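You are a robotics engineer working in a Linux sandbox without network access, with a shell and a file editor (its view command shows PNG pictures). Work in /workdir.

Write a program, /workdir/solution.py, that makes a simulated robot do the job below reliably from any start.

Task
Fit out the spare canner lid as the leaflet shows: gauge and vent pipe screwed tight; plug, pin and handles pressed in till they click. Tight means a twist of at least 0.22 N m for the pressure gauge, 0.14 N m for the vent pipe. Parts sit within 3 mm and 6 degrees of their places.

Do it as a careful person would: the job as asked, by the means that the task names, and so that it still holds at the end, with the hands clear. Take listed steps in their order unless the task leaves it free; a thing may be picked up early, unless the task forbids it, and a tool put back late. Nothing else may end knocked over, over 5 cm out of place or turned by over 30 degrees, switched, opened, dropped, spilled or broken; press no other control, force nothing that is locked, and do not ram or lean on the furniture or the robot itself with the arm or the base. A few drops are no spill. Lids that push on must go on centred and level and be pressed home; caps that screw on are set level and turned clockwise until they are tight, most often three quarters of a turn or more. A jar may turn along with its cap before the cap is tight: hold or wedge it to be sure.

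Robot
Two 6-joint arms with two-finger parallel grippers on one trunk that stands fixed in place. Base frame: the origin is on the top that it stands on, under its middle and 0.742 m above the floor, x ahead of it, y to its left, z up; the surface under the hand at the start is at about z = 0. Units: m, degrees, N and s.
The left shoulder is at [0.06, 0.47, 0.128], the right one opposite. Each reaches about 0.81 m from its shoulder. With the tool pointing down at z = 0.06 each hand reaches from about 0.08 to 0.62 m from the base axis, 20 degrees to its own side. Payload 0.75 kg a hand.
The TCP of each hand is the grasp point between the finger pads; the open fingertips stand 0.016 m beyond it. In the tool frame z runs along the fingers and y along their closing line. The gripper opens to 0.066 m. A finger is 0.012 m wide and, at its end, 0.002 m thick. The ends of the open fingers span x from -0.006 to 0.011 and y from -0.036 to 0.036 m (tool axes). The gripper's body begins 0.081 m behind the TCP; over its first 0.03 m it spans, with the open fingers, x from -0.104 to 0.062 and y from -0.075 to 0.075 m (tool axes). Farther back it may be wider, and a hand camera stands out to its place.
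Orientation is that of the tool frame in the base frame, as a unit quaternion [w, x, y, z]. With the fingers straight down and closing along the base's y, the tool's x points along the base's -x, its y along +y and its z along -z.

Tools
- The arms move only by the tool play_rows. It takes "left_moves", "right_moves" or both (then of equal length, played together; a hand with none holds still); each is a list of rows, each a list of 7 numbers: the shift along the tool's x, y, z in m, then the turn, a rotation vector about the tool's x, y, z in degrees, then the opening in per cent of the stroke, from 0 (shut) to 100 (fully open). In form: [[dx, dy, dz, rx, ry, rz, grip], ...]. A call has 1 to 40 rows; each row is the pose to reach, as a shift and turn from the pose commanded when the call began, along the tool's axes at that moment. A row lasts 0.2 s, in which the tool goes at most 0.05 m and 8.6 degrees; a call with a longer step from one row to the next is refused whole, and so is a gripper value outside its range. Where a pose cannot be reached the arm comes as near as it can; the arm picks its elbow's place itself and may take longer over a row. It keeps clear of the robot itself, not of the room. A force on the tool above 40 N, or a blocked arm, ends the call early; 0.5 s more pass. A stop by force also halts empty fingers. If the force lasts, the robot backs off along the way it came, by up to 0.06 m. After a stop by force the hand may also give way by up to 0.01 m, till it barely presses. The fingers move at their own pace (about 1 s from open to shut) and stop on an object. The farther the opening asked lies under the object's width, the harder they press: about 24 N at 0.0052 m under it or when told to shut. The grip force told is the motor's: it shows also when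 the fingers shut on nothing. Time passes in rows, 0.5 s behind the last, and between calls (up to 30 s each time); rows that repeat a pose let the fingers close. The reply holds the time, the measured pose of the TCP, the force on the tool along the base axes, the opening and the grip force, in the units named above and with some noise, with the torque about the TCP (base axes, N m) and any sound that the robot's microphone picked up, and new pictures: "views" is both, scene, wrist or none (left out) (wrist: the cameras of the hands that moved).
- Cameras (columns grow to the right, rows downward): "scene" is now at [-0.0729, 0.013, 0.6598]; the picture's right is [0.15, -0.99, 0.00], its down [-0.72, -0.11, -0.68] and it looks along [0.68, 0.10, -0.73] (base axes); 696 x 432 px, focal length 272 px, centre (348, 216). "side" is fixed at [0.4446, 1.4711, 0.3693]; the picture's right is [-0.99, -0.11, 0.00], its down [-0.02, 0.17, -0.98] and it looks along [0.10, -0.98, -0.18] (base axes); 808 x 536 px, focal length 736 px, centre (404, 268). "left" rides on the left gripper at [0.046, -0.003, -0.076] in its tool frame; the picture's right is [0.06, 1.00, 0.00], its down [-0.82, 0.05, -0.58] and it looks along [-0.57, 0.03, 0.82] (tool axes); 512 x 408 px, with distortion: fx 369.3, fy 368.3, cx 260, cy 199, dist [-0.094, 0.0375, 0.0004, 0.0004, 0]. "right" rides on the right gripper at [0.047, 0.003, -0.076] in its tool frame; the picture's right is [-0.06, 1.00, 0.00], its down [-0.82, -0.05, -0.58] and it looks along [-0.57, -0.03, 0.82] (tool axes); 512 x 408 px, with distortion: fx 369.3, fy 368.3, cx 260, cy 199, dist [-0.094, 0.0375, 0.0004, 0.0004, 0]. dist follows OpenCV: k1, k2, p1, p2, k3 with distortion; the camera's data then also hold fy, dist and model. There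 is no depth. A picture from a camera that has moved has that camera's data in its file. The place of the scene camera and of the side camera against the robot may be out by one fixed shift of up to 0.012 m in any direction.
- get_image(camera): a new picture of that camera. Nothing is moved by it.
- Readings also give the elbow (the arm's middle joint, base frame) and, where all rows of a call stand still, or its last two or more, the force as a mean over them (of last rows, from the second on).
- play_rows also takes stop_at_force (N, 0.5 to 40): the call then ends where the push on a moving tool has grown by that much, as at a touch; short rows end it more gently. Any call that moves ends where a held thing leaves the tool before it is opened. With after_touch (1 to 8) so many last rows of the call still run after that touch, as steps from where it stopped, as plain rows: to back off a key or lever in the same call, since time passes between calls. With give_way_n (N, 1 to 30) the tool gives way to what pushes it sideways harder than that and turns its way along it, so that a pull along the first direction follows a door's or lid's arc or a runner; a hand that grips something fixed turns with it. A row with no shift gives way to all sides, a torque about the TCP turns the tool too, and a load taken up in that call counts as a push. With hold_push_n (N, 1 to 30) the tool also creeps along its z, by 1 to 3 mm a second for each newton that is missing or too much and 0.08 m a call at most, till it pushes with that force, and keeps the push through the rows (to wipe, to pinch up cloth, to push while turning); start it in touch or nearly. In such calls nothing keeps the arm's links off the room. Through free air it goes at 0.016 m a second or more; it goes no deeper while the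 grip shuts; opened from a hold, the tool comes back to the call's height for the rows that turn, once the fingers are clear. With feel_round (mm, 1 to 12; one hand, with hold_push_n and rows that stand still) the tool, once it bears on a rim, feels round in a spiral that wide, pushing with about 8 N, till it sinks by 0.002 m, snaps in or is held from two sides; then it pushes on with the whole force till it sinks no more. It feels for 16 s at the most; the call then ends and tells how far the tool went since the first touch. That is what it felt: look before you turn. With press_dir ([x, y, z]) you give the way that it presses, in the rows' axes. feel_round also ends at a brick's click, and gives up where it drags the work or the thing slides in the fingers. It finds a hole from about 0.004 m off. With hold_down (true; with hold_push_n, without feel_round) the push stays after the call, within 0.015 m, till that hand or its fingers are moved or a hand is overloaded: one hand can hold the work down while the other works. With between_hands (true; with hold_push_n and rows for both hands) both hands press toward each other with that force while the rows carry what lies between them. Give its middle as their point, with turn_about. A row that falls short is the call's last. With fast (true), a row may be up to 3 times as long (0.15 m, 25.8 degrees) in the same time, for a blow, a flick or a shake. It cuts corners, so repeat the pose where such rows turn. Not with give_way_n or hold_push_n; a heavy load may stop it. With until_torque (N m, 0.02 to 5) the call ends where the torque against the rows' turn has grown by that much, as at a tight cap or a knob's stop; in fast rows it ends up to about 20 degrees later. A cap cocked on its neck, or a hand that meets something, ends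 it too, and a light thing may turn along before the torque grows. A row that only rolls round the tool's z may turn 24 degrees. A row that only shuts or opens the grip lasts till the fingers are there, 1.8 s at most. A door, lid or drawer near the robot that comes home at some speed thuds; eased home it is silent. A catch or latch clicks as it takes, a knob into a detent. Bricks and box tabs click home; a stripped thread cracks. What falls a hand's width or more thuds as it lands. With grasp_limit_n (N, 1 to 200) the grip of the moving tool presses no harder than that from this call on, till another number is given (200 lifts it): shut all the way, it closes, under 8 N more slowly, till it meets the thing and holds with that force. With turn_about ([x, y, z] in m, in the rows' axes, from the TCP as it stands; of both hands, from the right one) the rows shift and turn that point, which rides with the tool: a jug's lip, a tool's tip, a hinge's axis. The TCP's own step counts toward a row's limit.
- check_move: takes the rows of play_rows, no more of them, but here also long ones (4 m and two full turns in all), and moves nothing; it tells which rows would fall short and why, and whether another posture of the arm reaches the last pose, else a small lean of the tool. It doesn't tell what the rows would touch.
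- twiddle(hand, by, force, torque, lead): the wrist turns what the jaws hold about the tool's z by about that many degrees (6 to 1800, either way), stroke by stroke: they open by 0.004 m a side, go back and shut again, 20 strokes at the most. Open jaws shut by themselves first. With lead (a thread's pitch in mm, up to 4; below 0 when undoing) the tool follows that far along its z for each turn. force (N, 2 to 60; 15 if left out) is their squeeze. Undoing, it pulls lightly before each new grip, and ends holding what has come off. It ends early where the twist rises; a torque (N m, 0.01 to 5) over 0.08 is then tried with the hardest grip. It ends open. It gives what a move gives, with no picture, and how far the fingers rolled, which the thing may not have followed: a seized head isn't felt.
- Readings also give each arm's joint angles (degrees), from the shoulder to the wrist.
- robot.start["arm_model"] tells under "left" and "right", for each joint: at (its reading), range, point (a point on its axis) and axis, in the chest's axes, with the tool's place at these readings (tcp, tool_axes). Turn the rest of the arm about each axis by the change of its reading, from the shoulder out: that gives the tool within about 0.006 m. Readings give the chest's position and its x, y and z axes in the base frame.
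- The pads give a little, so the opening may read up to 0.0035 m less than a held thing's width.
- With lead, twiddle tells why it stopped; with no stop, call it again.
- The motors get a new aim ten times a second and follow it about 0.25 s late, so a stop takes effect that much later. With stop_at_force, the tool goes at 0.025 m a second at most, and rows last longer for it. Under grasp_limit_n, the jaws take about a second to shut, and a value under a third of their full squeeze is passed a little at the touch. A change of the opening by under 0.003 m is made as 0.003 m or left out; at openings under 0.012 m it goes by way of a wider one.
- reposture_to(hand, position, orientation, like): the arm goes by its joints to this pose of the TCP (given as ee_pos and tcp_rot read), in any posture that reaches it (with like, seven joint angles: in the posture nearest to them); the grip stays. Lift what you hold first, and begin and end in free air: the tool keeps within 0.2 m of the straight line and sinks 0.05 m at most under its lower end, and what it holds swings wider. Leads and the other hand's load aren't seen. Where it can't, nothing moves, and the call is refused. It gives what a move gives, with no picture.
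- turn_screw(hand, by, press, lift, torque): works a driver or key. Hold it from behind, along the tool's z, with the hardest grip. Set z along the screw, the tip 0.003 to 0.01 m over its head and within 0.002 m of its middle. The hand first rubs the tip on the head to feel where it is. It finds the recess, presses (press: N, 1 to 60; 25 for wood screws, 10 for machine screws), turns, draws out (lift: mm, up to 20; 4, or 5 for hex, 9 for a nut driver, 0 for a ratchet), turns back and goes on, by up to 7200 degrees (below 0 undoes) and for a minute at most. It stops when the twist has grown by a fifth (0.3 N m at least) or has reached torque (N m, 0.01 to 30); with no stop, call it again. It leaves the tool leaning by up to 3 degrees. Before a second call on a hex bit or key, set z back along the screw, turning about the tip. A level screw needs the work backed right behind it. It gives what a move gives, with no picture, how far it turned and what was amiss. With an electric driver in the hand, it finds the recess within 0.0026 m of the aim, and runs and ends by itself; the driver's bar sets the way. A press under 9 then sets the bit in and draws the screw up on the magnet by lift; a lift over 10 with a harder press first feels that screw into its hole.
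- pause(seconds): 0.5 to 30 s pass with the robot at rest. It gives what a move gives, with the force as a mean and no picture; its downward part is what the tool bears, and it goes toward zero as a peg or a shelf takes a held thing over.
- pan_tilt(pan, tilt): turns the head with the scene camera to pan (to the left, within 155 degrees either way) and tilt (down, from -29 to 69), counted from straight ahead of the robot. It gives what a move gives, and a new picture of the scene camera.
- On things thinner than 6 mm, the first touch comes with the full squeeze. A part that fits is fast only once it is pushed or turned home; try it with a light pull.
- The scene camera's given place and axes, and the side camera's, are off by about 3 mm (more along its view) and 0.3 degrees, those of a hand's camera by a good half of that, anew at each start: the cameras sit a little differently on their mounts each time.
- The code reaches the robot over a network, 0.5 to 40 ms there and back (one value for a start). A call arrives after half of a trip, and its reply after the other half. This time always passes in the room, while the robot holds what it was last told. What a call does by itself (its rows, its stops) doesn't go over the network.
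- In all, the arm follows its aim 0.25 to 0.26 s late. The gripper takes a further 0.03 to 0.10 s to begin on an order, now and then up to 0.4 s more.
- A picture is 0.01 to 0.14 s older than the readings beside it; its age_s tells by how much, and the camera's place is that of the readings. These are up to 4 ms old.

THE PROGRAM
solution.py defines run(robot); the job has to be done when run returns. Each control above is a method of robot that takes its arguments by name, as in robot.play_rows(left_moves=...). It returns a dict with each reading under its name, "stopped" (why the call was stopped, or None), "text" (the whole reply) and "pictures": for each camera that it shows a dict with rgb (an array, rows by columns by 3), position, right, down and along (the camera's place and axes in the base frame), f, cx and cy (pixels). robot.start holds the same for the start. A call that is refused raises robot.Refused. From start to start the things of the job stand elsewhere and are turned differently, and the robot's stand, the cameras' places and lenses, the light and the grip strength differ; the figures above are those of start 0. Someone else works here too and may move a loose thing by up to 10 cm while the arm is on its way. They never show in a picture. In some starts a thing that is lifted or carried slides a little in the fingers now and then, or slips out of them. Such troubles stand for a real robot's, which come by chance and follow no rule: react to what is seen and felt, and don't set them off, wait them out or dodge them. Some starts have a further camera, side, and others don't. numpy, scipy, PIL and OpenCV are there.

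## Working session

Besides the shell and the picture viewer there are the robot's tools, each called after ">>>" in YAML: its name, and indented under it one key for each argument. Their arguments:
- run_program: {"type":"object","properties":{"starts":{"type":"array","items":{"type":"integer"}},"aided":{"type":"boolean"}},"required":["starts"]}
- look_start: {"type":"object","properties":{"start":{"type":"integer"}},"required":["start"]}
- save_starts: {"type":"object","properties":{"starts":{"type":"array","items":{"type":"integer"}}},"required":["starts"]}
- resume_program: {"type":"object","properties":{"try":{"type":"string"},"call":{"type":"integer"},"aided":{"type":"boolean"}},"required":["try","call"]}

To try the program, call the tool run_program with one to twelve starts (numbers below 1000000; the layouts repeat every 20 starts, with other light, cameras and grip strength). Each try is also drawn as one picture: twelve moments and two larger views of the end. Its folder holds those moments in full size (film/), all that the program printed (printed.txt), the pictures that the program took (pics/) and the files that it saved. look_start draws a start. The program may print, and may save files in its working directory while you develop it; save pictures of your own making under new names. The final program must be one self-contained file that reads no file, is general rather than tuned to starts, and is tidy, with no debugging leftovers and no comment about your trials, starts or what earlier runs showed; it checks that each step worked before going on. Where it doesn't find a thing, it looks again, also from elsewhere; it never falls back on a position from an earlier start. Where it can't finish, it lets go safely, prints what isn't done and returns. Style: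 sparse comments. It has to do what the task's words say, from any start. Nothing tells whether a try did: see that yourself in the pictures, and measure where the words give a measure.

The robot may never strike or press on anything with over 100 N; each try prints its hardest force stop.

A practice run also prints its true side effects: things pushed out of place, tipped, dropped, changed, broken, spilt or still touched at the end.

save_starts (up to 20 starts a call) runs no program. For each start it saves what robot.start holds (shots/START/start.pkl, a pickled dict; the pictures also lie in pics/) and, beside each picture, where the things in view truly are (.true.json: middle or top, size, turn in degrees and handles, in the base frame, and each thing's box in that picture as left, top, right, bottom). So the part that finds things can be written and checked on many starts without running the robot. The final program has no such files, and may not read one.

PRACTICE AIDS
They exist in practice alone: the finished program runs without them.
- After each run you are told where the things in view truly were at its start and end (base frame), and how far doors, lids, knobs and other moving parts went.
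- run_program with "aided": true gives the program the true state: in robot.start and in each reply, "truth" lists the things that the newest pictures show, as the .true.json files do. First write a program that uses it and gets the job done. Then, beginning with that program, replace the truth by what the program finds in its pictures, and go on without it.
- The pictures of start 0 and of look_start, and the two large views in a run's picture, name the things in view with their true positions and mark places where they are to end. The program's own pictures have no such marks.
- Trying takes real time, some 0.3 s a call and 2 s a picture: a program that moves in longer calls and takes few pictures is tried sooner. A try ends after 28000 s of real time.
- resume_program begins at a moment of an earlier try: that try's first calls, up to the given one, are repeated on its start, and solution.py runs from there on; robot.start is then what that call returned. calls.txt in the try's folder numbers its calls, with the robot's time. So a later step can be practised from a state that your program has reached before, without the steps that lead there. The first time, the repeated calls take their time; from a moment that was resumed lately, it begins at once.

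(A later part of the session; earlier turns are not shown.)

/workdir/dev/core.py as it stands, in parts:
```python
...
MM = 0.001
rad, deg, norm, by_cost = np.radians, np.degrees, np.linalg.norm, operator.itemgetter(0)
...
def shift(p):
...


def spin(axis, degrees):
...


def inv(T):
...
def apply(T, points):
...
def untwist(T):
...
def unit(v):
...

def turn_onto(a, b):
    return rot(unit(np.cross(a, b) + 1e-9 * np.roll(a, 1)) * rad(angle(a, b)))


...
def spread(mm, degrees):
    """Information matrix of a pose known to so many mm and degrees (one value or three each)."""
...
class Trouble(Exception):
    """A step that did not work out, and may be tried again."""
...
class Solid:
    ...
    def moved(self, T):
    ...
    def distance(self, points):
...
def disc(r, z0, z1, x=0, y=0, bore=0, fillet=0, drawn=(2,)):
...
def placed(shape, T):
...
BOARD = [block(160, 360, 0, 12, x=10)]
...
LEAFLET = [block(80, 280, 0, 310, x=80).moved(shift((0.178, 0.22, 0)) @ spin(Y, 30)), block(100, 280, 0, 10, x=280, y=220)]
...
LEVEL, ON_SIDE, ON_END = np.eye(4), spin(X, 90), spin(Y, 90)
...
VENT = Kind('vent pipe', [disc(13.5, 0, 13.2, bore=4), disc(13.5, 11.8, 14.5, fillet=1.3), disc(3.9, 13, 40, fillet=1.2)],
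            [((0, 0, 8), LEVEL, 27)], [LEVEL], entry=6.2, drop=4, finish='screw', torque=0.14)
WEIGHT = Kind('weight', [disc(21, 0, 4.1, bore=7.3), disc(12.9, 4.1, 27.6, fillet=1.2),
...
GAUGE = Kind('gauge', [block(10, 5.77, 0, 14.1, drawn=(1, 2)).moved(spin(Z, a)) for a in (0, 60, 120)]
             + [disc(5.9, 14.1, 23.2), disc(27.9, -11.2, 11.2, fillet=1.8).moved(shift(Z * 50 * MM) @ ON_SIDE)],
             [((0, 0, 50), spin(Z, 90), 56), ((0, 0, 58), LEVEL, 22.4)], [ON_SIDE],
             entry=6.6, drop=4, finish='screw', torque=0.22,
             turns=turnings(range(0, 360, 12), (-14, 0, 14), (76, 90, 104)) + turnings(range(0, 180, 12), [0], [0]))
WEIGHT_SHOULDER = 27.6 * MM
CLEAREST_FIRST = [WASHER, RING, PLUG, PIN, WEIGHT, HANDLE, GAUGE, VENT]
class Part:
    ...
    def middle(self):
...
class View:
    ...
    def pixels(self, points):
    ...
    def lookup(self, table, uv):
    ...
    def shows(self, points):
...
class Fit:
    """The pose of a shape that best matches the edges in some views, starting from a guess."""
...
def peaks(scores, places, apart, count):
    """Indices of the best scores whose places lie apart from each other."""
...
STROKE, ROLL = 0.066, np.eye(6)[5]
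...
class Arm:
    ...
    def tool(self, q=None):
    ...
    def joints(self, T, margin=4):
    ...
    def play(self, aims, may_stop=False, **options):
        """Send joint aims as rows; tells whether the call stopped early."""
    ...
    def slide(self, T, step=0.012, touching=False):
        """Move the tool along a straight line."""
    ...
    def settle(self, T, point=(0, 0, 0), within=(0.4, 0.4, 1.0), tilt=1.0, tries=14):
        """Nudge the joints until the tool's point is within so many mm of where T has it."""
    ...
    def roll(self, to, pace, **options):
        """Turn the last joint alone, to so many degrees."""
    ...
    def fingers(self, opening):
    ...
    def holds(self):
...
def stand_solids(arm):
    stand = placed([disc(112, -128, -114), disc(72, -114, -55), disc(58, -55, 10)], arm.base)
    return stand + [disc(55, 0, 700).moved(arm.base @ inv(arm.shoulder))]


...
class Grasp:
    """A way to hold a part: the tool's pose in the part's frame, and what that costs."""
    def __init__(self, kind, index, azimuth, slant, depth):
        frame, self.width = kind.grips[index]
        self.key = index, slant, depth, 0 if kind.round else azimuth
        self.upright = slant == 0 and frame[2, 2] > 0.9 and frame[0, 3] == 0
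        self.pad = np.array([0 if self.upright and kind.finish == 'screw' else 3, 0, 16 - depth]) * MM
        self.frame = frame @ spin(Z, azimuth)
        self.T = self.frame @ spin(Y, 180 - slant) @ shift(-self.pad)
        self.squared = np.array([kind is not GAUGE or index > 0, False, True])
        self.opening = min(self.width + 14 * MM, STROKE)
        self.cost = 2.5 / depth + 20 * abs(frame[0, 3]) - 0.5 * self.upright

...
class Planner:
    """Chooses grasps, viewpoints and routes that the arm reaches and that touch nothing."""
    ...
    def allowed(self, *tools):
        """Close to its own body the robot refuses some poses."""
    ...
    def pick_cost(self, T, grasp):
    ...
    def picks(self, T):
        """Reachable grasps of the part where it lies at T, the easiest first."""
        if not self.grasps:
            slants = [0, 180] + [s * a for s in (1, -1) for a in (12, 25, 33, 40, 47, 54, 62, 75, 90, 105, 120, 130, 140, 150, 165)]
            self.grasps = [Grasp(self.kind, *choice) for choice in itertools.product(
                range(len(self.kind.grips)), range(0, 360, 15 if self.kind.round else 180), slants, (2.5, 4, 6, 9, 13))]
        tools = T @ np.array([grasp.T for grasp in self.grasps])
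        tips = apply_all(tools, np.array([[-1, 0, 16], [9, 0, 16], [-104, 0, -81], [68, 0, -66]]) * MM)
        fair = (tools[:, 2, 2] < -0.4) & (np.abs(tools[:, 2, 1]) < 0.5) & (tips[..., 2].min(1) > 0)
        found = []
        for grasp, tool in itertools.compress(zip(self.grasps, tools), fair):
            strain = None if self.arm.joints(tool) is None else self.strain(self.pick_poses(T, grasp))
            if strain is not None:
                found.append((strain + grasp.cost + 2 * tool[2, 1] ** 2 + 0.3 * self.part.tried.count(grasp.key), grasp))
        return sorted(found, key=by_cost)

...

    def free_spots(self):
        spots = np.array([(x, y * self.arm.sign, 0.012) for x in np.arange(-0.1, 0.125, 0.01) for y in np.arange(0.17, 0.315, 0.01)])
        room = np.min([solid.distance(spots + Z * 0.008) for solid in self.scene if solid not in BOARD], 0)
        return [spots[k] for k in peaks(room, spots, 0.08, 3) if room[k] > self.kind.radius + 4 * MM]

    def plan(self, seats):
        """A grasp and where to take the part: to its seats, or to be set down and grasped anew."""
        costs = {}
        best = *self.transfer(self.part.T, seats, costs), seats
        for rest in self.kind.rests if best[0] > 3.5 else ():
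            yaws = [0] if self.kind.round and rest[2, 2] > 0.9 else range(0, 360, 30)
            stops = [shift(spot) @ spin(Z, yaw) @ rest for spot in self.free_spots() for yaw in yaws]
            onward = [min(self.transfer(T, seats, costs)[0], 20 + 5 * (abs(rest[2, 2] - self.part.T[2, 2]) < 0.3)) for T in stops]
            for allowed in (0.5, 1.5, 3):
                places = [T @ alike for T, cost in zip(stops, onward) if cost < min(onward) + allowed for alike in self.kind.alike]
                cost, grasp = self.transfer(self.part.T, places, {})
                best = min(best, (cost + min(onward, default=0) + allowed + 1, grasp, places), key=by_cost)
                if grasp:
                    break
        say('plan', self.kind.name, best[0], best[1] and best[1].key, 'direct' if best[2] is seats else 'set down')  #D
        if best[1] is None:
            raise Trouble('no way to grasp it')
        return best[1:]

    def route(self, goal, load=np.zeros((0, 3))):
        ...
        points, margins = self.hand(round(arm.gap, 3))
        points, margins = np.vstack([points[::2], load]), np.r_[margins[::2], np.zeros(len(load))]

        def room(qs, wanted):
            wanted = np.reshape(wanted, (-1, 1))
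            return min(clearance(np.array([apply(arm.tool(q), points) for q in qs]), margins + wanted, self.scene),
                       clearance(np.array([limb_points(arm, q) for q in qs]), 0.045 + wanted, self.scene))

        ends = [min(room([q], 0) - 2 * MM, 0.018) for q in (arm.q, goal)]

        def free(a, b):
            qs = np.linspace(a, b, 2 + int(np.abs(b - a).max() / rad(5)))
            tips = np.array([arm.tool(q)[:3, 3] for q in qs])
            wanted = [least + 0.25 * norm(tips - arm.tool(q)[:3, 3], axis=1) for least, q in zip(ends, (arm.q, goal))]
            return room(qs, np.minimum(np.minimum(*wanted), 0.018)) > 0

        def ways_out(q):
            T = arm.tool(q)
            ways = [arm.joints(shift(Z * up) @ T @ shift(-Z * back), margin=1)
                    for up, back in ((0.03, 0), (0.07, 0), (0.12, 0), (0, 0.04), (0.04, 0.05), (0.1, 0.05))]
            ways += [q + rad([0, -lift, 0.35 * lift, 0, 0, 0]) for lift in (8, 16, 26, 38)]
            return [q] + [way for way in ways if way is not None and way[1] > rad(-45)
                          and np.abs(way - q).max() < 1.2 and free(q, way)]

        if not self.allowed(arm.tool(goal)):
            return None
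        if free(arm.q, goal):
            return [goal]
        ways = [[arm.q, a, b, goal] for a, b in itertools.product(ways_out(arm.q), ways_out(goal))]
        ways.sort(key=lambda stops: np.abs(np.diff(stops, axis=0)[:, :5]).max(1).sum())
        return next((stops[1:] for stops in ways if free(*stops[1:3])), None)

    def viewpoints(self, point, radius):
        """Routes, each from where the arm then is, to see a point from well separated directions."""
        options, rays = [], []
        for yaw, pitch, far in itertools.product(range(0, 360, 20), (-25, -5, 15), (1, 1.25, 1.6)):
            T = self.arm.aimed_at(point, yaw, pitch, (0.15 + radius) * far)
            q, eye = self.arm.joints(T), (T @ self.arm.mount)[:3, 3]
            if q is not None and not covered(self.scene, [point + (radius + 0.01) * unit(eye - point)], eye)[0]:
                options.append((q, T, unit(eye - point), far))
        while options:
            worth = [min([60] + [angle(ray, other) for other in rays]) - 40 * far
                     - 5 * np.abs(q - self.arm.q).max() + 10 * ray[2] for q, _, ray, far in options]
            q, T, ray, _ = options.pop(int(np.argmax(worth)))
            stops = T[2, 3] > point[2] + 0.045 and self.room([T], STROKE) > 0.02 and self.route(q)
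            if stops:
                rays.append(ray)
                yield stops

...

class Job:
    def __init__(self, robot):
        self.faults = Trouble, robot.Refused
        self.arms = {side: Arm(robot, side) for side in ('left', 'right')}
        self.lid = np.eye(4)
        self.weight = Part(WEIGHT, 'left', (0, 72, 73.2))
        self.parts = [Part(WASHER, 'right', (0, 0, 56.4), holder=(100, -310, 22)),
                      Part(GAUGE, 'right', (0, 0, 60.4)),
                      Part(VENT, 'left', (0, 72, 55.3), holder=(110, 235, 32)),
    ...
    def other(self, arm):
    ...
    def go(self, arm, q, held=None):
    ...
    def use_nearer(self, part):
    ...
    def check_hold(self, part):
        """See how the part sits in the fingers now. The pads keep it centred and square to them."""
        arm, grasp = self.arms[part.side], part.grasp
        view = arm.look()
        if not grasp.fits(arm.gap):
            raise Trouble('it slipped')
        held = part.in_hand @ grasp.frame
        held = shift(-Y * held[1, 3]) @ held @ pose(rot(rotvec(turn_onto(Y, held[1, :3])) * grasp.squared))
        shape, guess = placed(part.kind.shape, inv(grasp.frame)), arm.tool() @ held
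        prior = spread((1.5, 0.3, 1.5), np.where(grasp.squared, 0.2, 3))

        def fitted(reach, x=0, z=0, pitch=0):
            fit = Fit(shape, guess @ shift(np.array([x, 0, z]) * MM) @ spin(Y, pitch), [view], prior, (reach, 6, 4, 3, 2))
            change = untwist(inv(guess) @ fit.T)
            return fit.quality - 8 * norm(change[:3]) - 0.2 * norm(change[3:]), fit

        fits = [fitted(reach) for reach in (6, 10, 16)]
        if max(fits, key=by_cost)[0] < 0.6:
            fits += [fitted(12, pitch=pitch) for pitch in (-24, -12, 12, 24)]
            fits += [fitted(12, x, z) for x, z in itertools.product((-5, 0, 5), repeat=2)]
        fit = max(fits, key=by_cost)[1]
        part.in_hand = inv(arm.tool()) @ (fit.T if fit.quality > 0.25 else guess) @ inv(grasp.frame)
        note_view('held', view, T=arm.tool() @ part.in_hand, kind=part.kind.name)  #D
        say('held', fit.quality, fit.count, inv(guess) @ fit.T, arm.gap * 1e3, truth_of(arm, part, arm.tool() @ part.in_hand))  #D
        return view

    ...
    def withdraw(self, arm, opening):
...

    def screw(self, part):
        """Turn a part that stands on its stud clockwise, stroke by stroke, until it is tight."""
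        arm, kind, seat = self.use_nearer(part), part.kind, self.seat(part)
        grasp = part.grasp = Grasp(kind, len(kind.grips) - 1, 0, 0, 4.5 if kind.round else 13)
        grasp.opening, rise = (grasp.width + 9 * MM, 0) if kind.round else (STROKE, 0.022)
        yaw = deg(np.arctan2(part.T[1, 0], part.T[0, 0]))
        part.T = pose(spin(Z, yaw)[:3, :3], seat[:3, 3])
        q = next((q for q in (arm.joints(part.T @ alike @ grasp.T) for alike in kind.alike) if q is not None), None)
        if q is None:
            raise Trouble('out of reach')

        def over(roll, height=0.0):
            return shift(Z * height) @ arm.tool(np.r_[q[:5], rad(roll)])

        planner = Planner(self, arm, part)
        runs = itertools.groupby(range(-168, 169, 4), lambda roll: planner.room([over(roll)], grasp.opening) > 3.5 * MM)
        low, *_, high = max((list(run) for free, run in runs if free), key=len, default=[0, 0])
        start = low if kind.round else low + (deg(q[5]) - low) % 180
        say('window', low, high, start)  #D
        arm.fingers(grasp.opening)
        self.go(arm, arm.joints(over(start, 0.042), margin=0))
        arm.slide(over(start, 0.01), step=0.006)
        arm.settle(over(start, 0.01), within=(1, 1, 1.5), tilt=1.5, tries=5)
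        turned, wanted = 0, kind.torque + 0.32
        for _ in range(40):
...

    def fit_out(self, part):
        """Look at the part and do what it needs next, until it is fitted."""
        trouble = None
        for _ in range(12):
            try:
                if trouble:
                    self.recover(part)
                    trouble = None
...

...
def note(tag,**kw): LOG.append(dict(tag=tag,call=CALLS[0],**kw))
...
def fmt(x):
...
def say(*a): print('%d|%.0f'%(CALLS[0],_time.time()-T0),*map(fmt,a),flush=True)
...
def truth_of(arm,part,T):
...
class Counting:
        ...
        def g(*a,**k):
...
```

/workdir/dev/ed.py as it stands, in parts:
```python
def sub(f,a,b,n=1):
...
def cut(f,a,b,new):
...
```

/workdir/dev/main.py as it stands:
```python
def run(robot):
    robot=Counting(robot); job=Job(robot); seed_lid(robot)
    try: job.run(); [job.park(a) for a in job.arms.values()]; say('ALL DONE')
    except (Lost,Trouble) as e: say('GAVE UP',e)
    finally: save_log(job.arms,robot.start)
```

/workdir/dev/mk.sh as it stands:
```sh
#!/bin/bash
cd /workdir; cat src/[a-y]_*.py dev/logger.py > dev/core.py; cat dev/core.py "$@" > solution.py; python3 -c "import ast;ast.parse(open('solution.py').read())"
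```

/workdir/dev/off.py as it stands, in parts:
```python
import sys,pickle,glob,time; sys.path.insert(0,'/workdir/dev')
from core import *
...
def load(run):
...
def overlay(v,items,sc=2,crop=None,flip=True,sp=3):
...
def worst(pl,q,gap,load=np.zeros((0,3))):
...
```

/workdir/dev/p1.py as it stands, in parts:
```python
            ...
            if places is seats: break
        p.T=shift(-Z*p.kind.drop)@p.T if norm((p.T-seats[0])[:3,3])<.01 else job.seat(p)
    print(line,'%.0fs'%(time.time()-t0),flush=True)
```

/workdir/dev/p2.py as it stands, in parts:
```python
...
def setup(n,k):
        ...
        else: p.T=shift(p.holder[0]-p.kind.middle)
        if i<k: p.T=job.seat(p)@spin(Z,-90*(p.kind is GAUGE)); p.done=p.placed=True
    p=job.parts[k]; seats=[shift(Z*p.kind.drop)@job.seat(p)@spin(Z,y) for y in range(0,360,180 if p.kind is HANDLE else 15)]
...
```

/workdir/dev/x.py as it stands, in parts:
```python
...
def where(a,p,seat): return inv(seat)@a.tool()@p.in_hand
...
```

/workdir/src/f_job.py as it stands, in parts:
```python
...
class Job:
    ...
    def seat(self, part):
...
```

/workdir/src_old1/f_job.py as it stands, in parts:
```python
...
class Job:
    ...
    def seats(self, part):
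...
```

View /workdir/view/a.png

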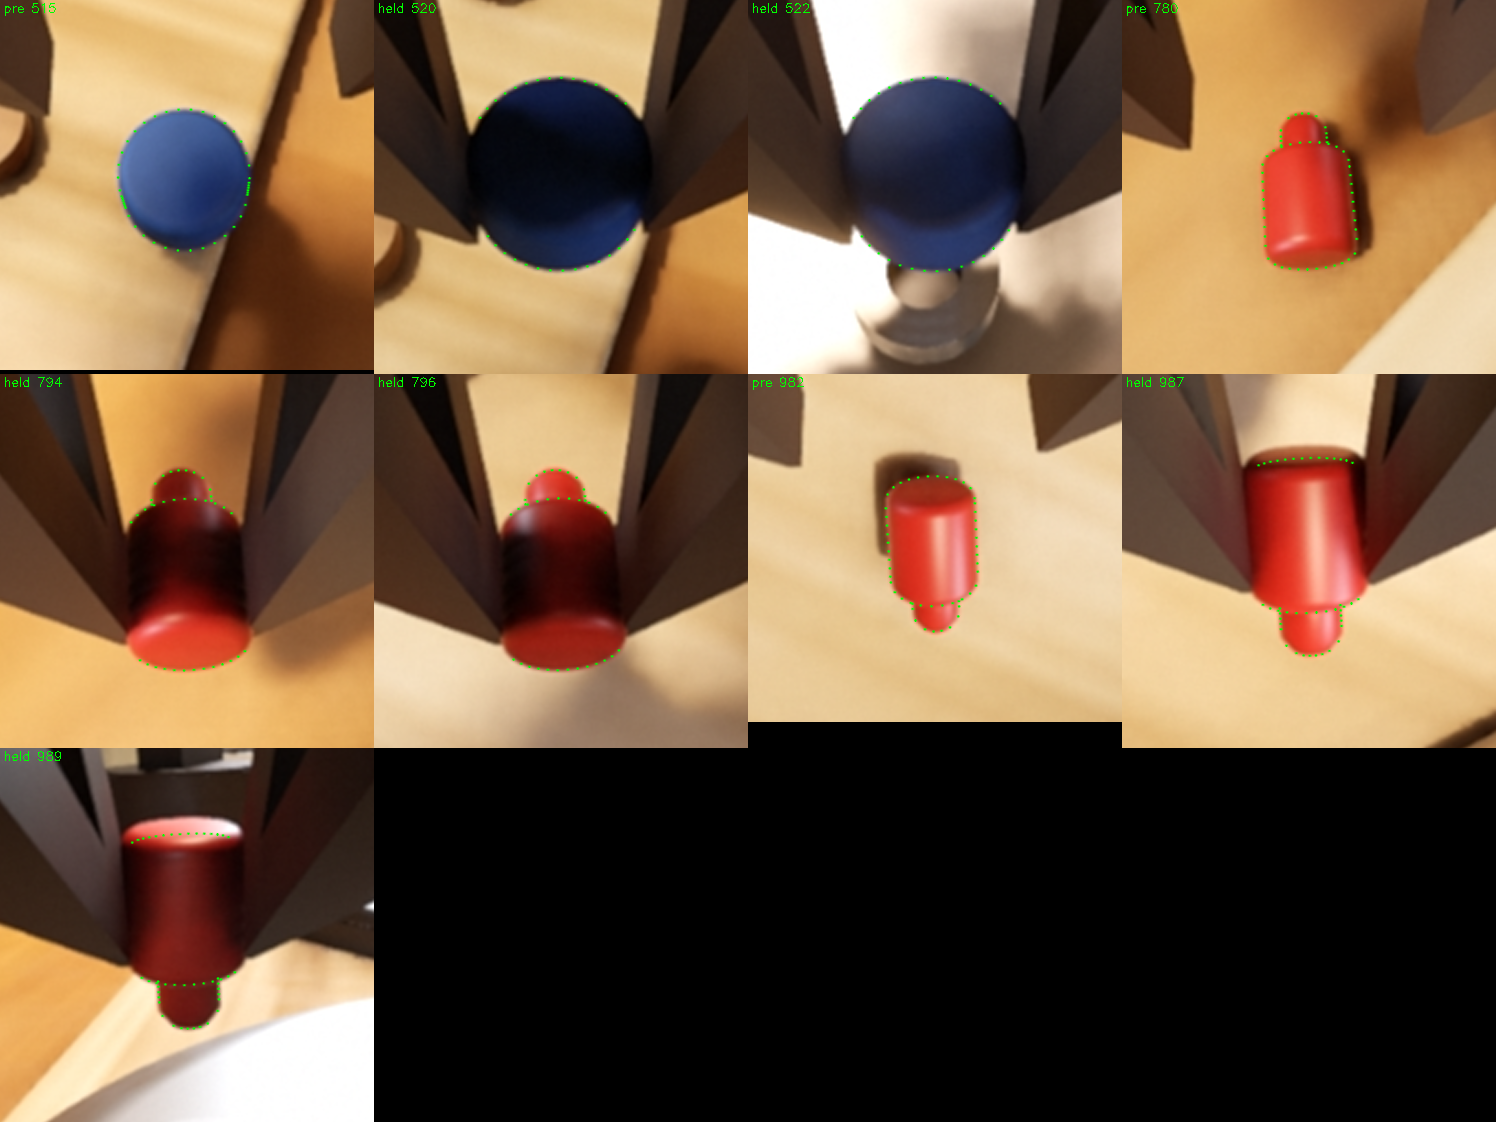

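View /workdir/start0/pics/000_side.png

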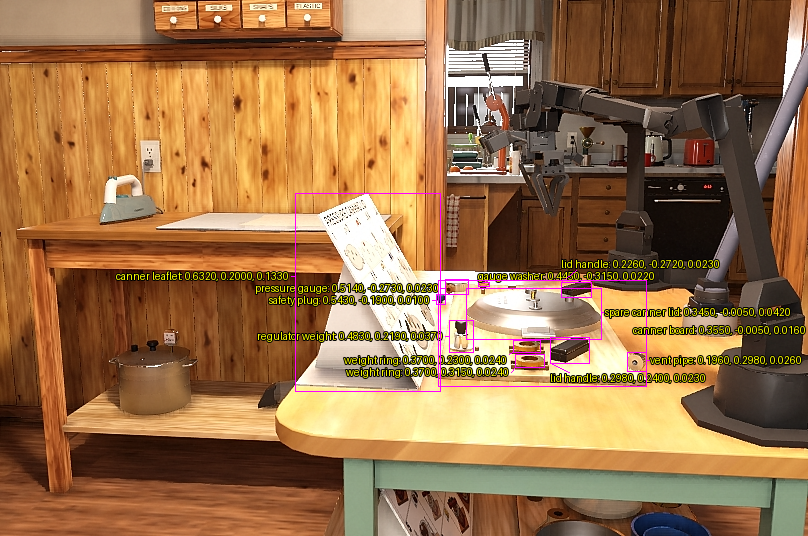

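```bash
cd /workdir && PYTHONPATH=dev python3 - <<'EOF'
from ed import *
sub('e','''    return stand + [disc(55, 0, 700).moved(arm.base @ inv(arm.shoulder))]''',
'''    mast = [disc(55, 0, 75), disc(35, 0, 600).moved(shift((0.005, 0, 0.02)) @ spin(Y, -20))]
    return stand + placed(mast, arm.base @ inv(arm.shoulder))''')
sub('e','(np.abs(tools[:, 2, 1]) < 0.5)','(np.abs(tools[:, 2, 1]) < 0.68)')
sub('b','''[((0, 0, 50), spin(Z, 90), 56), ((0, 0, 58), LEVEL, 22.4)], [ON_SIDE],''',
'''[((0, 0, 50), spin(Y, a) @ spin(Z, 90), 56) for a in (0, -30, 30, -55, 55)] + [((0, 0, 58), LEVEL, 22.4)], [ON_SIDE],''')
sub('e','''np.array([kind is not GAUGE or index > 0, False, True])''','''np.array([kind is not GAUGE or self.width < 0.05, False, True])''')
sub('e','''self.cost = 2.5 / depth + 20 * abs(frame[0, 3]) - 0.5 * self.upright''',
'''self.cost = 2.5 / depth + 20 * abs(frame[0, 3]) + abs(frame[2, 1]) * (kind is GAUGE) - 0.5 * self.upright''')
cut('e','    def free_spots','    def plan','''    def free_spots(self):
        """Roomy places on the board or on the table beside it."""
        spots = np.array([(x, y * self.arm.sign, 0) for x in np.arange(-0.22, 0.145, 0.01) for y in np.arange(0.15, 0.455, 0.01)])
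        off_board = BOARD[0].distance(spots + Z * 0.006)
        spots[off_board < 0, 2] = 0.012
        to_rim = np.where(off_board < 0, (BOARD[0].half - np.abs(apply(BOARD[0].back, spots)))[:, :2].min(1) + 0.01, off_board)
        room = np.min([to_rim] + [solid.distance(spots + Z * 0.008) for solid in self.scene if solid not in BOARD], 0)
        ease = np.minimum(room, self.kind.radius + 0.025) - 0.1 * np.abs(norm(spots - self.arm.base[:3, 3], axis=1) - 0.36)
        return [spots[k] for k in peaks(ease, spots, 0.08, 3) if room[k] > self.kind.radius + 4 * MM]

''')
cut('e','''        def free(a, b):''','    def viewpoints','''        def free(a, b):
            qs = np.linspace(a, b, 2 + int(np.abs(b - a).max() / rad(5)))
            tips = np.array([arm.tool(q)[:3, 3] for q in qs])
            wanted = [least + ample * norm(tips - arm.tool(q)[:3, 3], axis=1) / 0.07 for least, q in zip(ends, (arm.q, goal))]
            return room(qs, np.minimum(np.minimum(*wanted), ample)) > 0

        def ways_out(q):
            T = arm.tool(q)
            ways = [arm.joints(shift(Z * up) @ T @ shift(-Z * back), margin=1)
                    for up, back in ((0.03, 0), (0.07, 0), (0.12, 0), (0, 0.04), (0.04, 0.05), (0.1, 0.05))]
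            ways += [q + rad([0, -lift, 0.35 * lift, 0, 0, 0]) for lift in (8, 16, 26, 38)]
            return [q] + [way for way in ways if way is not None and way[1] > rad(-45)
                          and np.abs(way - q).max() < 1.2 and free(q, way)]

        for ample in (0.018, 0.008) if self.allowed(arm.tool(goal)) else ():
            if free(arm.q, goal):
                return [goal]
            ways = [[arm.q, a, b, goal] for a, b in itertools.product(ways_out(arm.q), ways_out(goal))]
            for stops in sorted(ways, key=lambda stops: np.abs(np.diff(stops, axis=0)[:, :5]).max(1).sum()):
                if free(*stops[1:3]):
                    return stops[1:]
        return None

''')
sub('e',"ends = [min(room([q], 0) - 2 * MM, 0.018) for q in (arm.q, goal)]","ends = [room([q], 0) - 2 * MM for q in (arm.q, goal)]")
sub('dev/p1.py',"p.T=shift(-Z*p.kind.drop)@p.T if norm((p.T-seats[0])[:3,3])<.01 else job.seat(p)","p.T=job.seat(p)@spin(Z,-90*(p.kind is GAUGE))")
EOF
grep -n "marked = " src/f_job.py; dev/mk.sh dev/main.py; (python3 dev/p1.py 0 > /tmp/p0.txt 2>&1 & python3 dev/p1.py 1 > /tmp/p1.txt 2>&1 &) ; sleep 5
```

```text
126:        marked = [solid for solid in self.known() if solid.half[0] < 0.08 or solid.T[2, 3] < 0.01 and solid.cylinder]
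```

```bash
cd /workdir && cat >> src/c_vision.py <<'EOF'


def dial_side(T, views):
    """Positive if the gauge's printed dial lies on the side of its own y, negative if on the other."""
    u, v = np.mgrid[-24:25, -24:25] * MM
    evidence = 0
    for view, side in itertools.product(views, (1, -1)):
        face = apply(T, np.stack([u, np.full(u.shape, side * 11.2 * MM), v + 50 * MM], -1))
        square_on = side * T[:3, 1] @ unit(view.T[:3, 3] - face[24, 24])
        inside = (np.hypot(u, v) < 21 * MM) & view.shows(face)
        if square_on > 0.25 and inside.sum() > 400:
            grey = view.lookup(view.smooth.mean(2), view.pixels(face))
            ink = 1 - grey / (cv2.morphologyEx(grey, cv2.MORPH_CLOSE, np.ones((5, 5))) + 1)
            say('dial', side, square_on, (ink[inside] > 0.2).mean(), np.median(grey[inside]))  #D
            evidence += side * square_on * (1 if (ink[inside] > 0.2).mean() > 0.04 else -1)
    return evidence
EOF
cat src/[a-y]_*.py dev/logger.py > /tmp/core_new.py; mkdir -p /tmp/new && cp /tmp/core_new.py /tmp/new/core.py && cp dev/off.py dev/p2.py dev/d2.py /tmp/new/ && sed -i "s#/workdir/dev'#/tmp/new'#" /tmp/new/off.py && cat > /tmp/new/l.py <<'EOF'
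from off import *
import core
from d2 import runs
OUT={**pickle.load(open('/tmp/close0.pkl','rb')),**pickle.load(open('/tmp/close1.pkl','rb'))}
msg=[]; core.say=lambda *a: msg.append(' '.join(map(fmt,[float(x) for x in a[1:]])))
for run in ('033_start41','033_start42','033_start46','033_start49'):
    d,arms=load(run); L=d['log']
    for k,e in enumerate(L):
        if e['tag']=='fit' and e['kind']=='gauge' and e['call']<160:
            vs=[view(x,arms) for x in L[k-3:k]]; msg.clear(); s=dial_side(e['T'],vs); print(run,e['call'],fmt(e['T']),'%.2f'%s,msg,[t['yaw'] for t in L[k-1]['truth'] if t['name']=='pressure gauge'])
for run in runs:
    d,arms=load(run); T=OUT[run,1][0]; c=apply(T,GAUGE.middle)
    vs=[view(e,arms) for e in d['log'] if 'point' in e and 'pic' in e and norm(e['point']-c)<.03]; msg.clear(); s=dial_side(T,vs); print(run,'%.2f'%s,msg)
EOF
cd /tmp/new && python3 l.py
```

```text
033_start41 92 [145.6 -226.1 30.7 82.6 74.0 53.8] -2.00 ['1.00 0.94 0.02 63.42', '1.00 0.45 0.00 87.47', '1.00 0.60 0.00 49.95'] [81.0]
033_start41 131 [-0.3 -1.0 63.8 -0.3 -0.1 -104.6] -0.67 ['1.00 0.67 0.00 125.45'] [-105.0]
033_start42 85 [138.2 -356.9 25.8 96.1 40.0 47.6] -0.53 ['1.00 0.93 0.07 83.62', '1.00 0.61 0.00 77.30', '1.00 0.85 0.00 95.01'] [54.0]
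033_start42 119 [-0.1 1.1 63.0 0.6 0.1 -106.3] -0.68 ['1.00 0.68 0.00 119.59'] [-106.0]
033_start46 93 [13.9 -355.6 25.5 93.4 43.7 33.4] -0.69 ['1.00 0.82 0.09 21.97', '1.00 0.74 0.00 34.14', '1.00 0.77 0.00 33.83'] [49.0]
033_start46 128 [0.3 -1.3 63.6 0.1 -0.2 -135.7] -0.79 ['-1.00 0.27 0.05 220.27', '1.00 0.52 0.01 101.29'] [-136.0]
033_start46 135 [0.5 -1.4 63.3 0.2 0.0 -135.7] -1.16 ['1.00 0.53 0.02 105.69', '-1.00 0.63 0.12 214.49'] [-136.0]
033_start46 142 [1.0 -0.9 62.5 0.6 0.3 -135.7] -0.62 ['-1.00 0.62 0.13 206.69'] [-136.0]
033_start46 149 [-0.1 -1.2 63.1 -0.5 -0.1 -135.4] -0.68 ['1.00 0.68 0.01 95.31'] [-136.0]
033_start46 156 [-0.2 -1.0 62.8 -0.5 -0.2 -135.4] -0.68 ['1.00 0.68 0.01 94.95'] [-136.0]
033_start49 82 [146.0 -375.1 24.0 53.2 -90.0 -88.8] -2.38 ['1.00 1.00 0.02 47.26', '1.00 0.70 0.00 27.33', '1.00 0.68 0.00 82.08'] [-118.0]
033_start49 122 [0.6 0.4 64.6 -0.2 -0.3 -103.9] -0.81 ['-1.00 0.39 0.12 128.15', '1.00 0.42 0.01 95.56'] [-104.0]
031_start21 -1.98 ['1.00 0.94 0.00 69.18', '1.00 0.56 0.00 57.90', '1.00 0.47 0.00 79.86']
031_start22 -2.60 ['1.00 0.96 0.01 90.14', '1.00 0.80 0.00 76.52', '1.00 0.85 0.02 74.73']
031_start23 -2.43 ['1.00 1.00 0.02 51.74', '1.00 0.74 0.00 58.10', '1.00 0.69 0.00 51.00']
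031_start25 -0.50 ['1.00 0.74 0.00 93.92', '1.00 0.75 0.00 153.31', '1.00 0.99 0.10 60.79']
031_start26 -2.50 ['1.00 0.96 0.03 74.00', '1.00 0.69 0.00 76.02', '1.00 0.85 0.00 106.89']
031_start27 -1.04 ['1.00 0.95 0.00 56.30', '1.00 0.88 0.00 57.36', '1.00 0.79 0.05 43.76']
031_start28 -2.21 ['1.00 0.49 0.00 74.14', '1.00 0.74 0.00 81.37', '1.00 0.98 0.00 59.44']
031_start29 -2.43 ['1.00 0.99 0.02 64.68', '1.00 0.71 0.00 51.42', '1.00 0.73 0.00 89.69']
032_start30 -0.45 ['1.00 1.00 0.05 59.41', '1.00 0.75 0.00 102.74', '1.00 0.70 0.00 64.76']
032_start31 -2.09 ['1.00 0.43 0.00 60.71', '1.00 0.71 0.00 64.56', '1.00 0.95 0.00 39.39']
032_start32 -0.42 ['1.00 0.68 0.00 54.03', '1.00 0.74 0.00 107.78', '1.00 1.00 0.08 52.87']
032_start33 -0.16 ['1.00 0.60 0.00 81.16', '1.00 0.53 0.00 114.91', '1.00 0.97 0.05 109.30']
032_start34 -0.82 ['1.00 0.93 0.00 71.81', '1.00 0.79 0.00 33.67', '1.00 0.90 0.07 43.83']
032_start35 -0.46 ['1.00 0.99 0.18 27.35', '1.00 0.71 0.00 67.42', '1.00 0.74 0.00 90.99']
032_start36 -2.63 ['1.00 0.94 0.00 81.67', '1.00 0.89 0.00 71.24', '1.00 0.80 0.03 52.81']
032_start37 -0.43 ['1.00 0.99 0.19 29.67', '1.00 0.69 0.00 75.98', '1.00 0.73 0.00 119.39']
032_start38 -2.02 ['1.00 0.95 0.01 30.62', '1.00 0.62 0.00 38.65', '1.00 0.46 0.00 53.61']
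032_start39 -2.00 ['1.00 0.67 0.00 65.16', '1.00 0.68 0.00 141.59', '1.00 0.65 0.00 109.80']
032_start40 -2.37 ['1.00 0.91 0.04 98.32', '1.00 0.73 0.00 60.63', '1.00 0.74 0.00 57.84']
032_start44 -0.61 ['1.00 0.80 0.00 48.67', '1.00 0.79 0.00 211.63', '1.00 0.98 0.08 39.82']
```

```bash
cd /workdir && PYTHONPATH=dev python3 - <<'EOF'
from ed import *
cut('c','''            ink = 1 - grey''','''    return evidence''','''            ink = (cv2.morphologyEx(grey, cv2.MORPH_CLOSE, np.ones((5, 5))) - grey > 0.17 * grey + 12)[inside].mean()
            say('dial', side, square_on, ink, np.median(grey[inside]))  #D
            evidence += side * square_on * np.clip(ink / 0.05 - 1, -1, 1)
''')
sub('c','square_on > 0.25 and','0.3 < square_on < 0.9 and')
sub('a','''def turn_onto(a, b):''','''def yaw_of(T):
    return deg(np.arctan2(T[1, 0], T[0, 0]))


def turn_onto(a, b):''')
cut('f','    def screw(self, part):','    def fit_out','''    def screw(self, part):
        """Turn a part that stands on its stud until it is tight."""
        arm, seat = self.use_nearer(part), self.seat(part)
        heading = yaw_of(inv(seat) @ part.T)
        if part.kind is GAUGE and not part.caught:
            side = dial_side(part.T, part.views)
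            if abs(side) < 0.25:
                raise Trouble('cannot see the dial')
            heading += 180 * (side > 0)
        part.T = seat @ spin(Z, heading)
        wrench = Wrench(self, arm, part)
        if part.kind is GAUGE and not part.caught:
            wrench.turn_back((GAUGE_HEADING + GAUGE_WIND_UP - heading) % 360)
        wrench.tighten()
        self.withdraw(arm, part.grasp.opening)

''')
sub('f','''class Job:''','''class Wrench:
    """A hand that stands over a part on its stud and turns it, stroke by stroke, with the last joint."""

    def __init__(self, job, arm, part):
        self.arm, self.part, kind = arm, part, part.kind
        grasp = part.grasp = Grasp(kind, len(kind.grips) - 1, 0, 0, 4.5 if kind.round else 13)
        grasp.opening = grasp.width + 9 * MM if kind.round else STROKE
        postures = [q for q in (arm.joints(part.T @ alike @ grasp.T) for alike in kind.alike) if q is not None]
        if not postures:
            raise Trouble('out of reach')
        self.posture, self.square, planner = postures[0][:5], deg(postures[0][5]), Planner(job, arm, part)
        runs = itertools.groupby(range(-168, 169, 4), lambda roll: planner.room([self.over(roll)], grasp.opening) > 3.5 * MM)
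        window = max((list(run) for free, run in runs if free), key=len, default=[])
        if len(window) < (5 if kind.round else 55):
            raise Trouble('no room to turn it')
        self.low, self.high = window[0], window[-1]
        say('window', self.low, self.high)  #D
        arm.fingers(grasp.opening)
        job.go(arm, arm.joints(self.over(self.first_roll(), 0.042), margin=0))
        arm.slide(self.over(self.first_roll(), 0.022), step=0.006)

    def over(self, roll, height=0.0):
        return shift(Z * height) @ self.arm.tool(np.r_[self.posture, rad(roll)])

    def first_roll(self):
        return self.low + (0 if self.part.kind.round else (self.square - self.low) % 180)

    def take_hold(self, roll):
        arm, grasp = self.arm, self.part.grasp
        if abs(deg(arm.q[5]) - roll) > 3 or not arm.opening:
            arm.fingers(grasp.opening)
            if not self.part.kind.round:
                arm.slide(self.over(deg(arm.q[5]), 0.022), step=0.008)
            arm.roll(roll, 20)
        if (arm.tool() - self.over(roll))[2, 3] > 4 * MM:
            arm.slide(self.over(roll), step=0.004)
        arm.settle(self.over(roll), within=(0.8, 0.8, 1), tilt=2, tries=5)
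        arm.fingers(0)
        self.square = deg(arm.q[5])
        if not grasp.fits(arm.gap):
            raise Trouble('missed')

    def turned(self):
        by = deg(self.arm.q[5]) - self.square
        self.part.T, self.square = self.part.T @ spin(Z, -by), self.square + by
        return by

    def turn_back(self, degrees):
        """Backwards the thread doesn't take: this sets the heading from which its whole turns count."""
        while degrees > 1.5:
            self.take_hold(self.high - (self.high - self.square) % 180)
            self.arm.roll(max(self.square - degrees, self.low), 10)
            degrees += self.turned()
            say('  back', degrees, truth_of(self.arm, self.part, self.part.T))  #D

    def tighten(self):
        arm, needed = self.arm, self.part.kind.torque
        total, wanted = 0, needed + 0.32
        for _ in range(50):
            if not arm.holds() or self.square > self.high - 15:
                self.take_hold(self.first_roll())
            stopped = arm.roll(self.high, 7, may_stop=True, until_torque=0.28)
            most = arm.torque
            for _ in range(8 * stopped):
                if most > wanted or arm.aim[5] > rad(self.high + 2):
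                    break
                arm.play([arm.aim + ROLL * rad(2)] * 2)
                most = max(most, arm.torque)
                say('    step', deg(arm.q[5]), arm.torque)  #D
            total += self.turned()
            self.part.caught = self.part.caught or total > 120
            say('  stroke', total, arm.tool()[:3, 3] * 1e3, most, arm.gap * 1e3)  #D
            if most > wanted:
                return
            if stopped and total > 700 or total > 1300:
                wanted = max(wanted - 0.04, needed + 0.15)
        raise Trouble('it does not get tight')


class Job:''')
sub('b','''WEIGHT_SHOULDER =''','''GAUGE_HEADING, GAUGE_WIND_UP = -90, 7
WEIGHT_SHOULDER =''')
cut('f','''        prior = spread((1.5, 0.3, 1.5)''','''        part.in_hand = inv(arm.tool()) @ (fit.T''','''        prior = spread((1.5, 0.3, 1.5), np.where(grasp.squared, 0.2, 3))
        ray = np.r_[unit(apply(inv(guess), view.T[:3, 3])), 0, 0, 0]

        def fitted(reach, x=0, z=0, pitch=0, depth=1.0):
            fit = Fit(shape, guess @ shift(np.array([x, 0, z]) * MM) @ spin(Y, pitch), [view],
                      prior + np.outer(ray, ray) / (depth * MM) ** 2, (reach, min(reach, 6), 4, 3, 2))
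            change = untwist(inv(guess) @ fit.T)
            return fit.quality - 8 * norm(change[:3]) - 12 * abs(change @ ray) - 0.2 * norm(change[3:]), fit

        fits = [fitted(reach, depth=depth) for reach in (4, 8, 16) for depth in (0.1, 1)]
        if max(fits, key=by_cost)[0] < 0.6:
            fits += [fitted(12, pitch=pitch) for pitch in (-24, -12, 12, 24)]
            fits += [fitted(12, x, z) for x, z in itertools.product((-5, 0, 5), repeat=2)]
        fit = max(fits, key=by_cost)[1]
        note('guess', held=held, frame=grasp.frame, squared=grasp.squared)  #D
''')
EOF
sleep 240; cat /tmp/p0.txt /tmp/p1.txt
```

```text
21 |wa 0.6:0 |ga 3.3:75 |ve 2.9:-54 |we -0.2:0 |ri 0.5:0 |ri 0.8:0 |pl 0.3:0 |pi 3.9:-54 |ha 1.4:-25 |ha NONE 290s
22 |wa 0.6:0 |ga 3.0:62 |ve 3.4:62 |we -0.2:0 |ri 0.5:0 |ri 0.8:0 |pl 0.3:0 |pi 4.1:-62 |ha 2.3:-12 |ha 0.4:0 43s
25 |wa 0.8:0 |ga 4.8:105 2.8:-54 |ve NONE |we -0.2:0 |ri 0.4:0 |ri 0.8:0 |pl 0.3:0 |pi 6.6:-90 3.4:47 |ha 1.7:-25 |ha 0.3:0 109s
27 |wa 0.6:0 |ga 3.2:62 |ve NONE |we -0.2:0 |ri 0.4:0 |ri 0.8:0 |pl 0.3:0 |pi 3.3:-54 |ha 1.1:-25 |ha 0.4:0 36s
29 |wa 0.6:0 |ga 3.0:-62 |ve 2.5:-54 |we 0.5:-12 |ri 0.5:0 |ri 0.8:0 |pl 0.3:0 |pi 3.4:47 |ha 1.3:-25 |ha 0.3:0 28s
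31 |wa 0.6:0 |ga 5.3:54 |ve 2.7:-54 |we 3.2:62 |ri 0.5:0 |ri 0.8:0 |pl 0.3:0 |pi 3.3:54 |ha 1.3:-25 |ha 0.2:0 38s
```

```bash
cd /workdir && PYTHONPATH=dev python3 - <<'EOF'
from ed import *
sub('b','''[((0, 0, 8), LEVEL, 27)], [LEVEL], entry=6.2''','''[((0, 0, 8), LEVEL, 27)], [LEVEL, ON_END], entry=6.2''')
sub('e','''        for rest in self.kind.rests if best[0] > 3.5 else ():''','''        movable = any(self.pick_cost(self.part.T, grasp) < 1 for _, grasp in self.picks(self.part.T))
        for rest in self.kind.rests if best[0] > 3.5 and movable else ():''')
EOF
sleep 200; cat /tmp/p0.txt /tmp/p1.txt
```

```text
21 |wa 0.6:0 |ga 3.3:75 |ve 2.9:-54 |we -0.2:0 |ri 0.5:0 |ri 0.8:0 |pl 0.3:0 |pi 3.9:-54 |ha 1.4:-25 |ha NONE 290s
23 |wa 0.6:0 |ga 3.7:47 |ve 0.4:0 |we -0.1:0 |ri 0.5:0 |ri 0.8:0 |pl 0.3:0 |pi 5.6:75 |ha 1.2:-12 |ha 0.3:0 50s
26 |wa 0.6:0 |ga 3.5:62 |ve 3.4:47 |we -0.2:0 |ri 0.5:0 |ri 0.8:0 |pl 0.3:0 |pi 7.8:-130 3.5:54 |ha 1.6:-25 |ha 0.4:0 106s
22 |wa 0.6:0 |ga 3.0:62 |ve 3.4:62 |we -0.2:0 |ri 0.5:0 |ri 0.8:0 |pl 0.3:0 |pi 4.1:-62 |ha 2.3:-12 |ha 0.4:0 43s
25 |wa 0.8:0 |ga 4.8:105 2.8:-54 |ve NONE |we -0.2:0 |ri 0.4:0 |ri 0.8:0 |pl 0.3:0 |pi 6.6:-90 3.4:47 |ha 1.7:-25 |ha 0.3:0 109s
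27 |wa 0.6:0 |ga 3.2:62 |ve NONE |we -0.2:0 |ri 0.4:0 |ri 0.8:0 |pl 0.3:0 |pi 3.3:-54 |ha 1.1:-25 |ha 0.4:0 36s
29 |wa 0.6:0 |ga 3.0:-62 |ve 2.5:-54 |we 0.5:-12 |ri 0.5:0 |ri 0.8:0 |pl 0.3:0 |pi 3.4:47 |ha 1.3:-25 |ha 0.3:0 28s
31 |wa 0.6:0 |ga 5.3:54 |ve 2.7:-54 |we 3.2:62 |ri 0.5:0 |ri 0.8:0 |pl 0.3:0 |pi 3.3:54 |ha 1.3:-25 |ha 0.2:0 38s
33 |wa 0.6:0 |ga 6.4:-105 2.6:47 |ve 3.6:-54 |we -0.2:0 |ri 0.5:0 |ri 0.8:0 |pl 1.9:33 |pi 4.0:75 |ha 1.5:-25 |ha 0.3:0 83s
35 |wa 0.6:0 |ga 2.7:54 |ve 2.3:40 |we 0.3:0 |ri 0.5:0 |ri 0.8:0 |pl 0.9:0 |pi 3.0:47 |ha 1.4:12 |ha 3.0:0 33s
37 |wa 0.6:0 |ga 2.5:47 |ve 2.7:54 |we -0.2:0 |ri 0.5:0 |ri 0.8:0 |pl 0.3:0 |pi 8.3:-130 3.4:54 |ha 1.3:-25 |ha 0.3:0 46s
39 |wa 0.6:0 |ga NONE |ve 2.7:47 |we -0.2:0 |ri 0.5:0 |ri 0.8:0 |pl 0.3:0 |pi 3.2:54 |ha 1.4:-25 |ha 0.4:0 56s
44 |wa 0.6:0 |ga 2.2:-40 |ve 4.0:75 |we -0.2:0 |ri 0.5:0 |ri 0.8:0 |pl 0.3:0 |pi 3.1:54 |ha 1.4:-25 |ha 0.4:0 37s
```

```bash
cd /workdir && pkill -f p1.py; dev/mk.sh dev/main.py; cat > /tmp/l.py <<'EOF'
import sys; sys.path.insert(0,'/workdir/dev')
from p2 import *
for n,k in ((25,2),(27,2),(39,1)):
    d,job,p,a,seats=setup(n,k); pl=Planner(job,a,p); print(n,[fmt(s*1e3) for s in pl.free_spots()])
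    try: pl.plan(seats); continue
    except Trouble: pass
    picks=pl.picks(p.T); print(n,p.kind.name,fmt(p.T),p.middle(),len(picks),[t for t in d['start']['truth'] if t['name'] in('pressure gauge','canner leaflet')])
    ok=[(g.key,round(c,1)) for c,g in picks if pl.pick_cost(p.T,g)<9]; print(' ok',len(ok),ok[:12])
    rs=sorted(((pl.room([p.T@g.T],g.opening),i) for i,(c,g) in enumerate(picks)),reverse=True)[:4]
    for r,i in rs: print('  ',picks[i][1].key,worst(pl,a.joints(p.T@picks[i][1].T),picks[i][1].opening))
    for e in d['log']:
        if e['tag']=='survey' and e['side']=='right':
            v=view(e,job.arms)
            if v.shows(p.middle()): cv2.imwrite('/workdir/view/a.png',overlay(v,[(p.kind.shape,p.T),(LEAFLET,np.eye(4))],2,sp=6))
EOF
python3 /tmp/l.py
```

```text
25 ['(110.00 450.00 0.00)', '(110.00 320.00 12.00)', '(-110.00 150.00 12.00)']
0|42 plan vent pipe 4.66 (0, 90, 6, 0) set down
27 ['(40.00 440.00 0.00)', '(-210.00 150.00 0.00)', '(-110.00 190.00 12.00)']
0|76 plan vent pipe 4.84 (0, -90, 6, 0) set down
39 ['(-90.00 -200.00 12.00)', '(-220.00 -150.00 0.00)', '(30.00 -450.00 0.00)']
0|77 plan gauge inf None direct
39 gauge [182.9 -84.8 12.1 41.6 101.6 100.7] [ 0.2102 -0.0571  0.0117] 78 [{'name': 'pressure gauge', 'centre': [0.555, -0.062, 0.011], 'size': [0.056, 0.023, 0.078], 'yaw': 135.0, 'tilt': 90, 'foot_top_z': [-0.001, 0.023]}, {'name': 'canner leaflet', 'centre': [0.636, 0.231, 0.133], 'size': [0.42, 0.193, 0.265], 'yaw': -90.0, 'tilt': 0, 'foot_top_z': [0.0, 0.265]}]
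 ok 0 []
   (1, -120, 6, 0) hand -27.4 pt (8.90 -33.00 16.00) solid (324.78 220.00 94.23) (80.00 280.00 155.00) | limb 63.5 (0.00 0.00 32.90)
   (3, -130, 9, 0) hand -38.7 pt (10.00 -37.70 10.00) solid (324.78 220.00 94.23) (80.00 280.00 155.00) | limb 34.0 (0.00 0.00 32.90)
   (3, -120, 6, 0) hand -38.1 pt (10.00 -37.70 10.00) solid (324.78 220.00 94.23) (80.00 280.00 155.00) | limb 57.6 (0.00 0.00 32.90)
   (1, -130, 9, 0) hand -29.1 pt (9.45 -33.00 13.00) solid (324.78 220.00 94.23) (80.00 280.00 155.00) | limb 40.4 (0.00 0.00 32.90)
```

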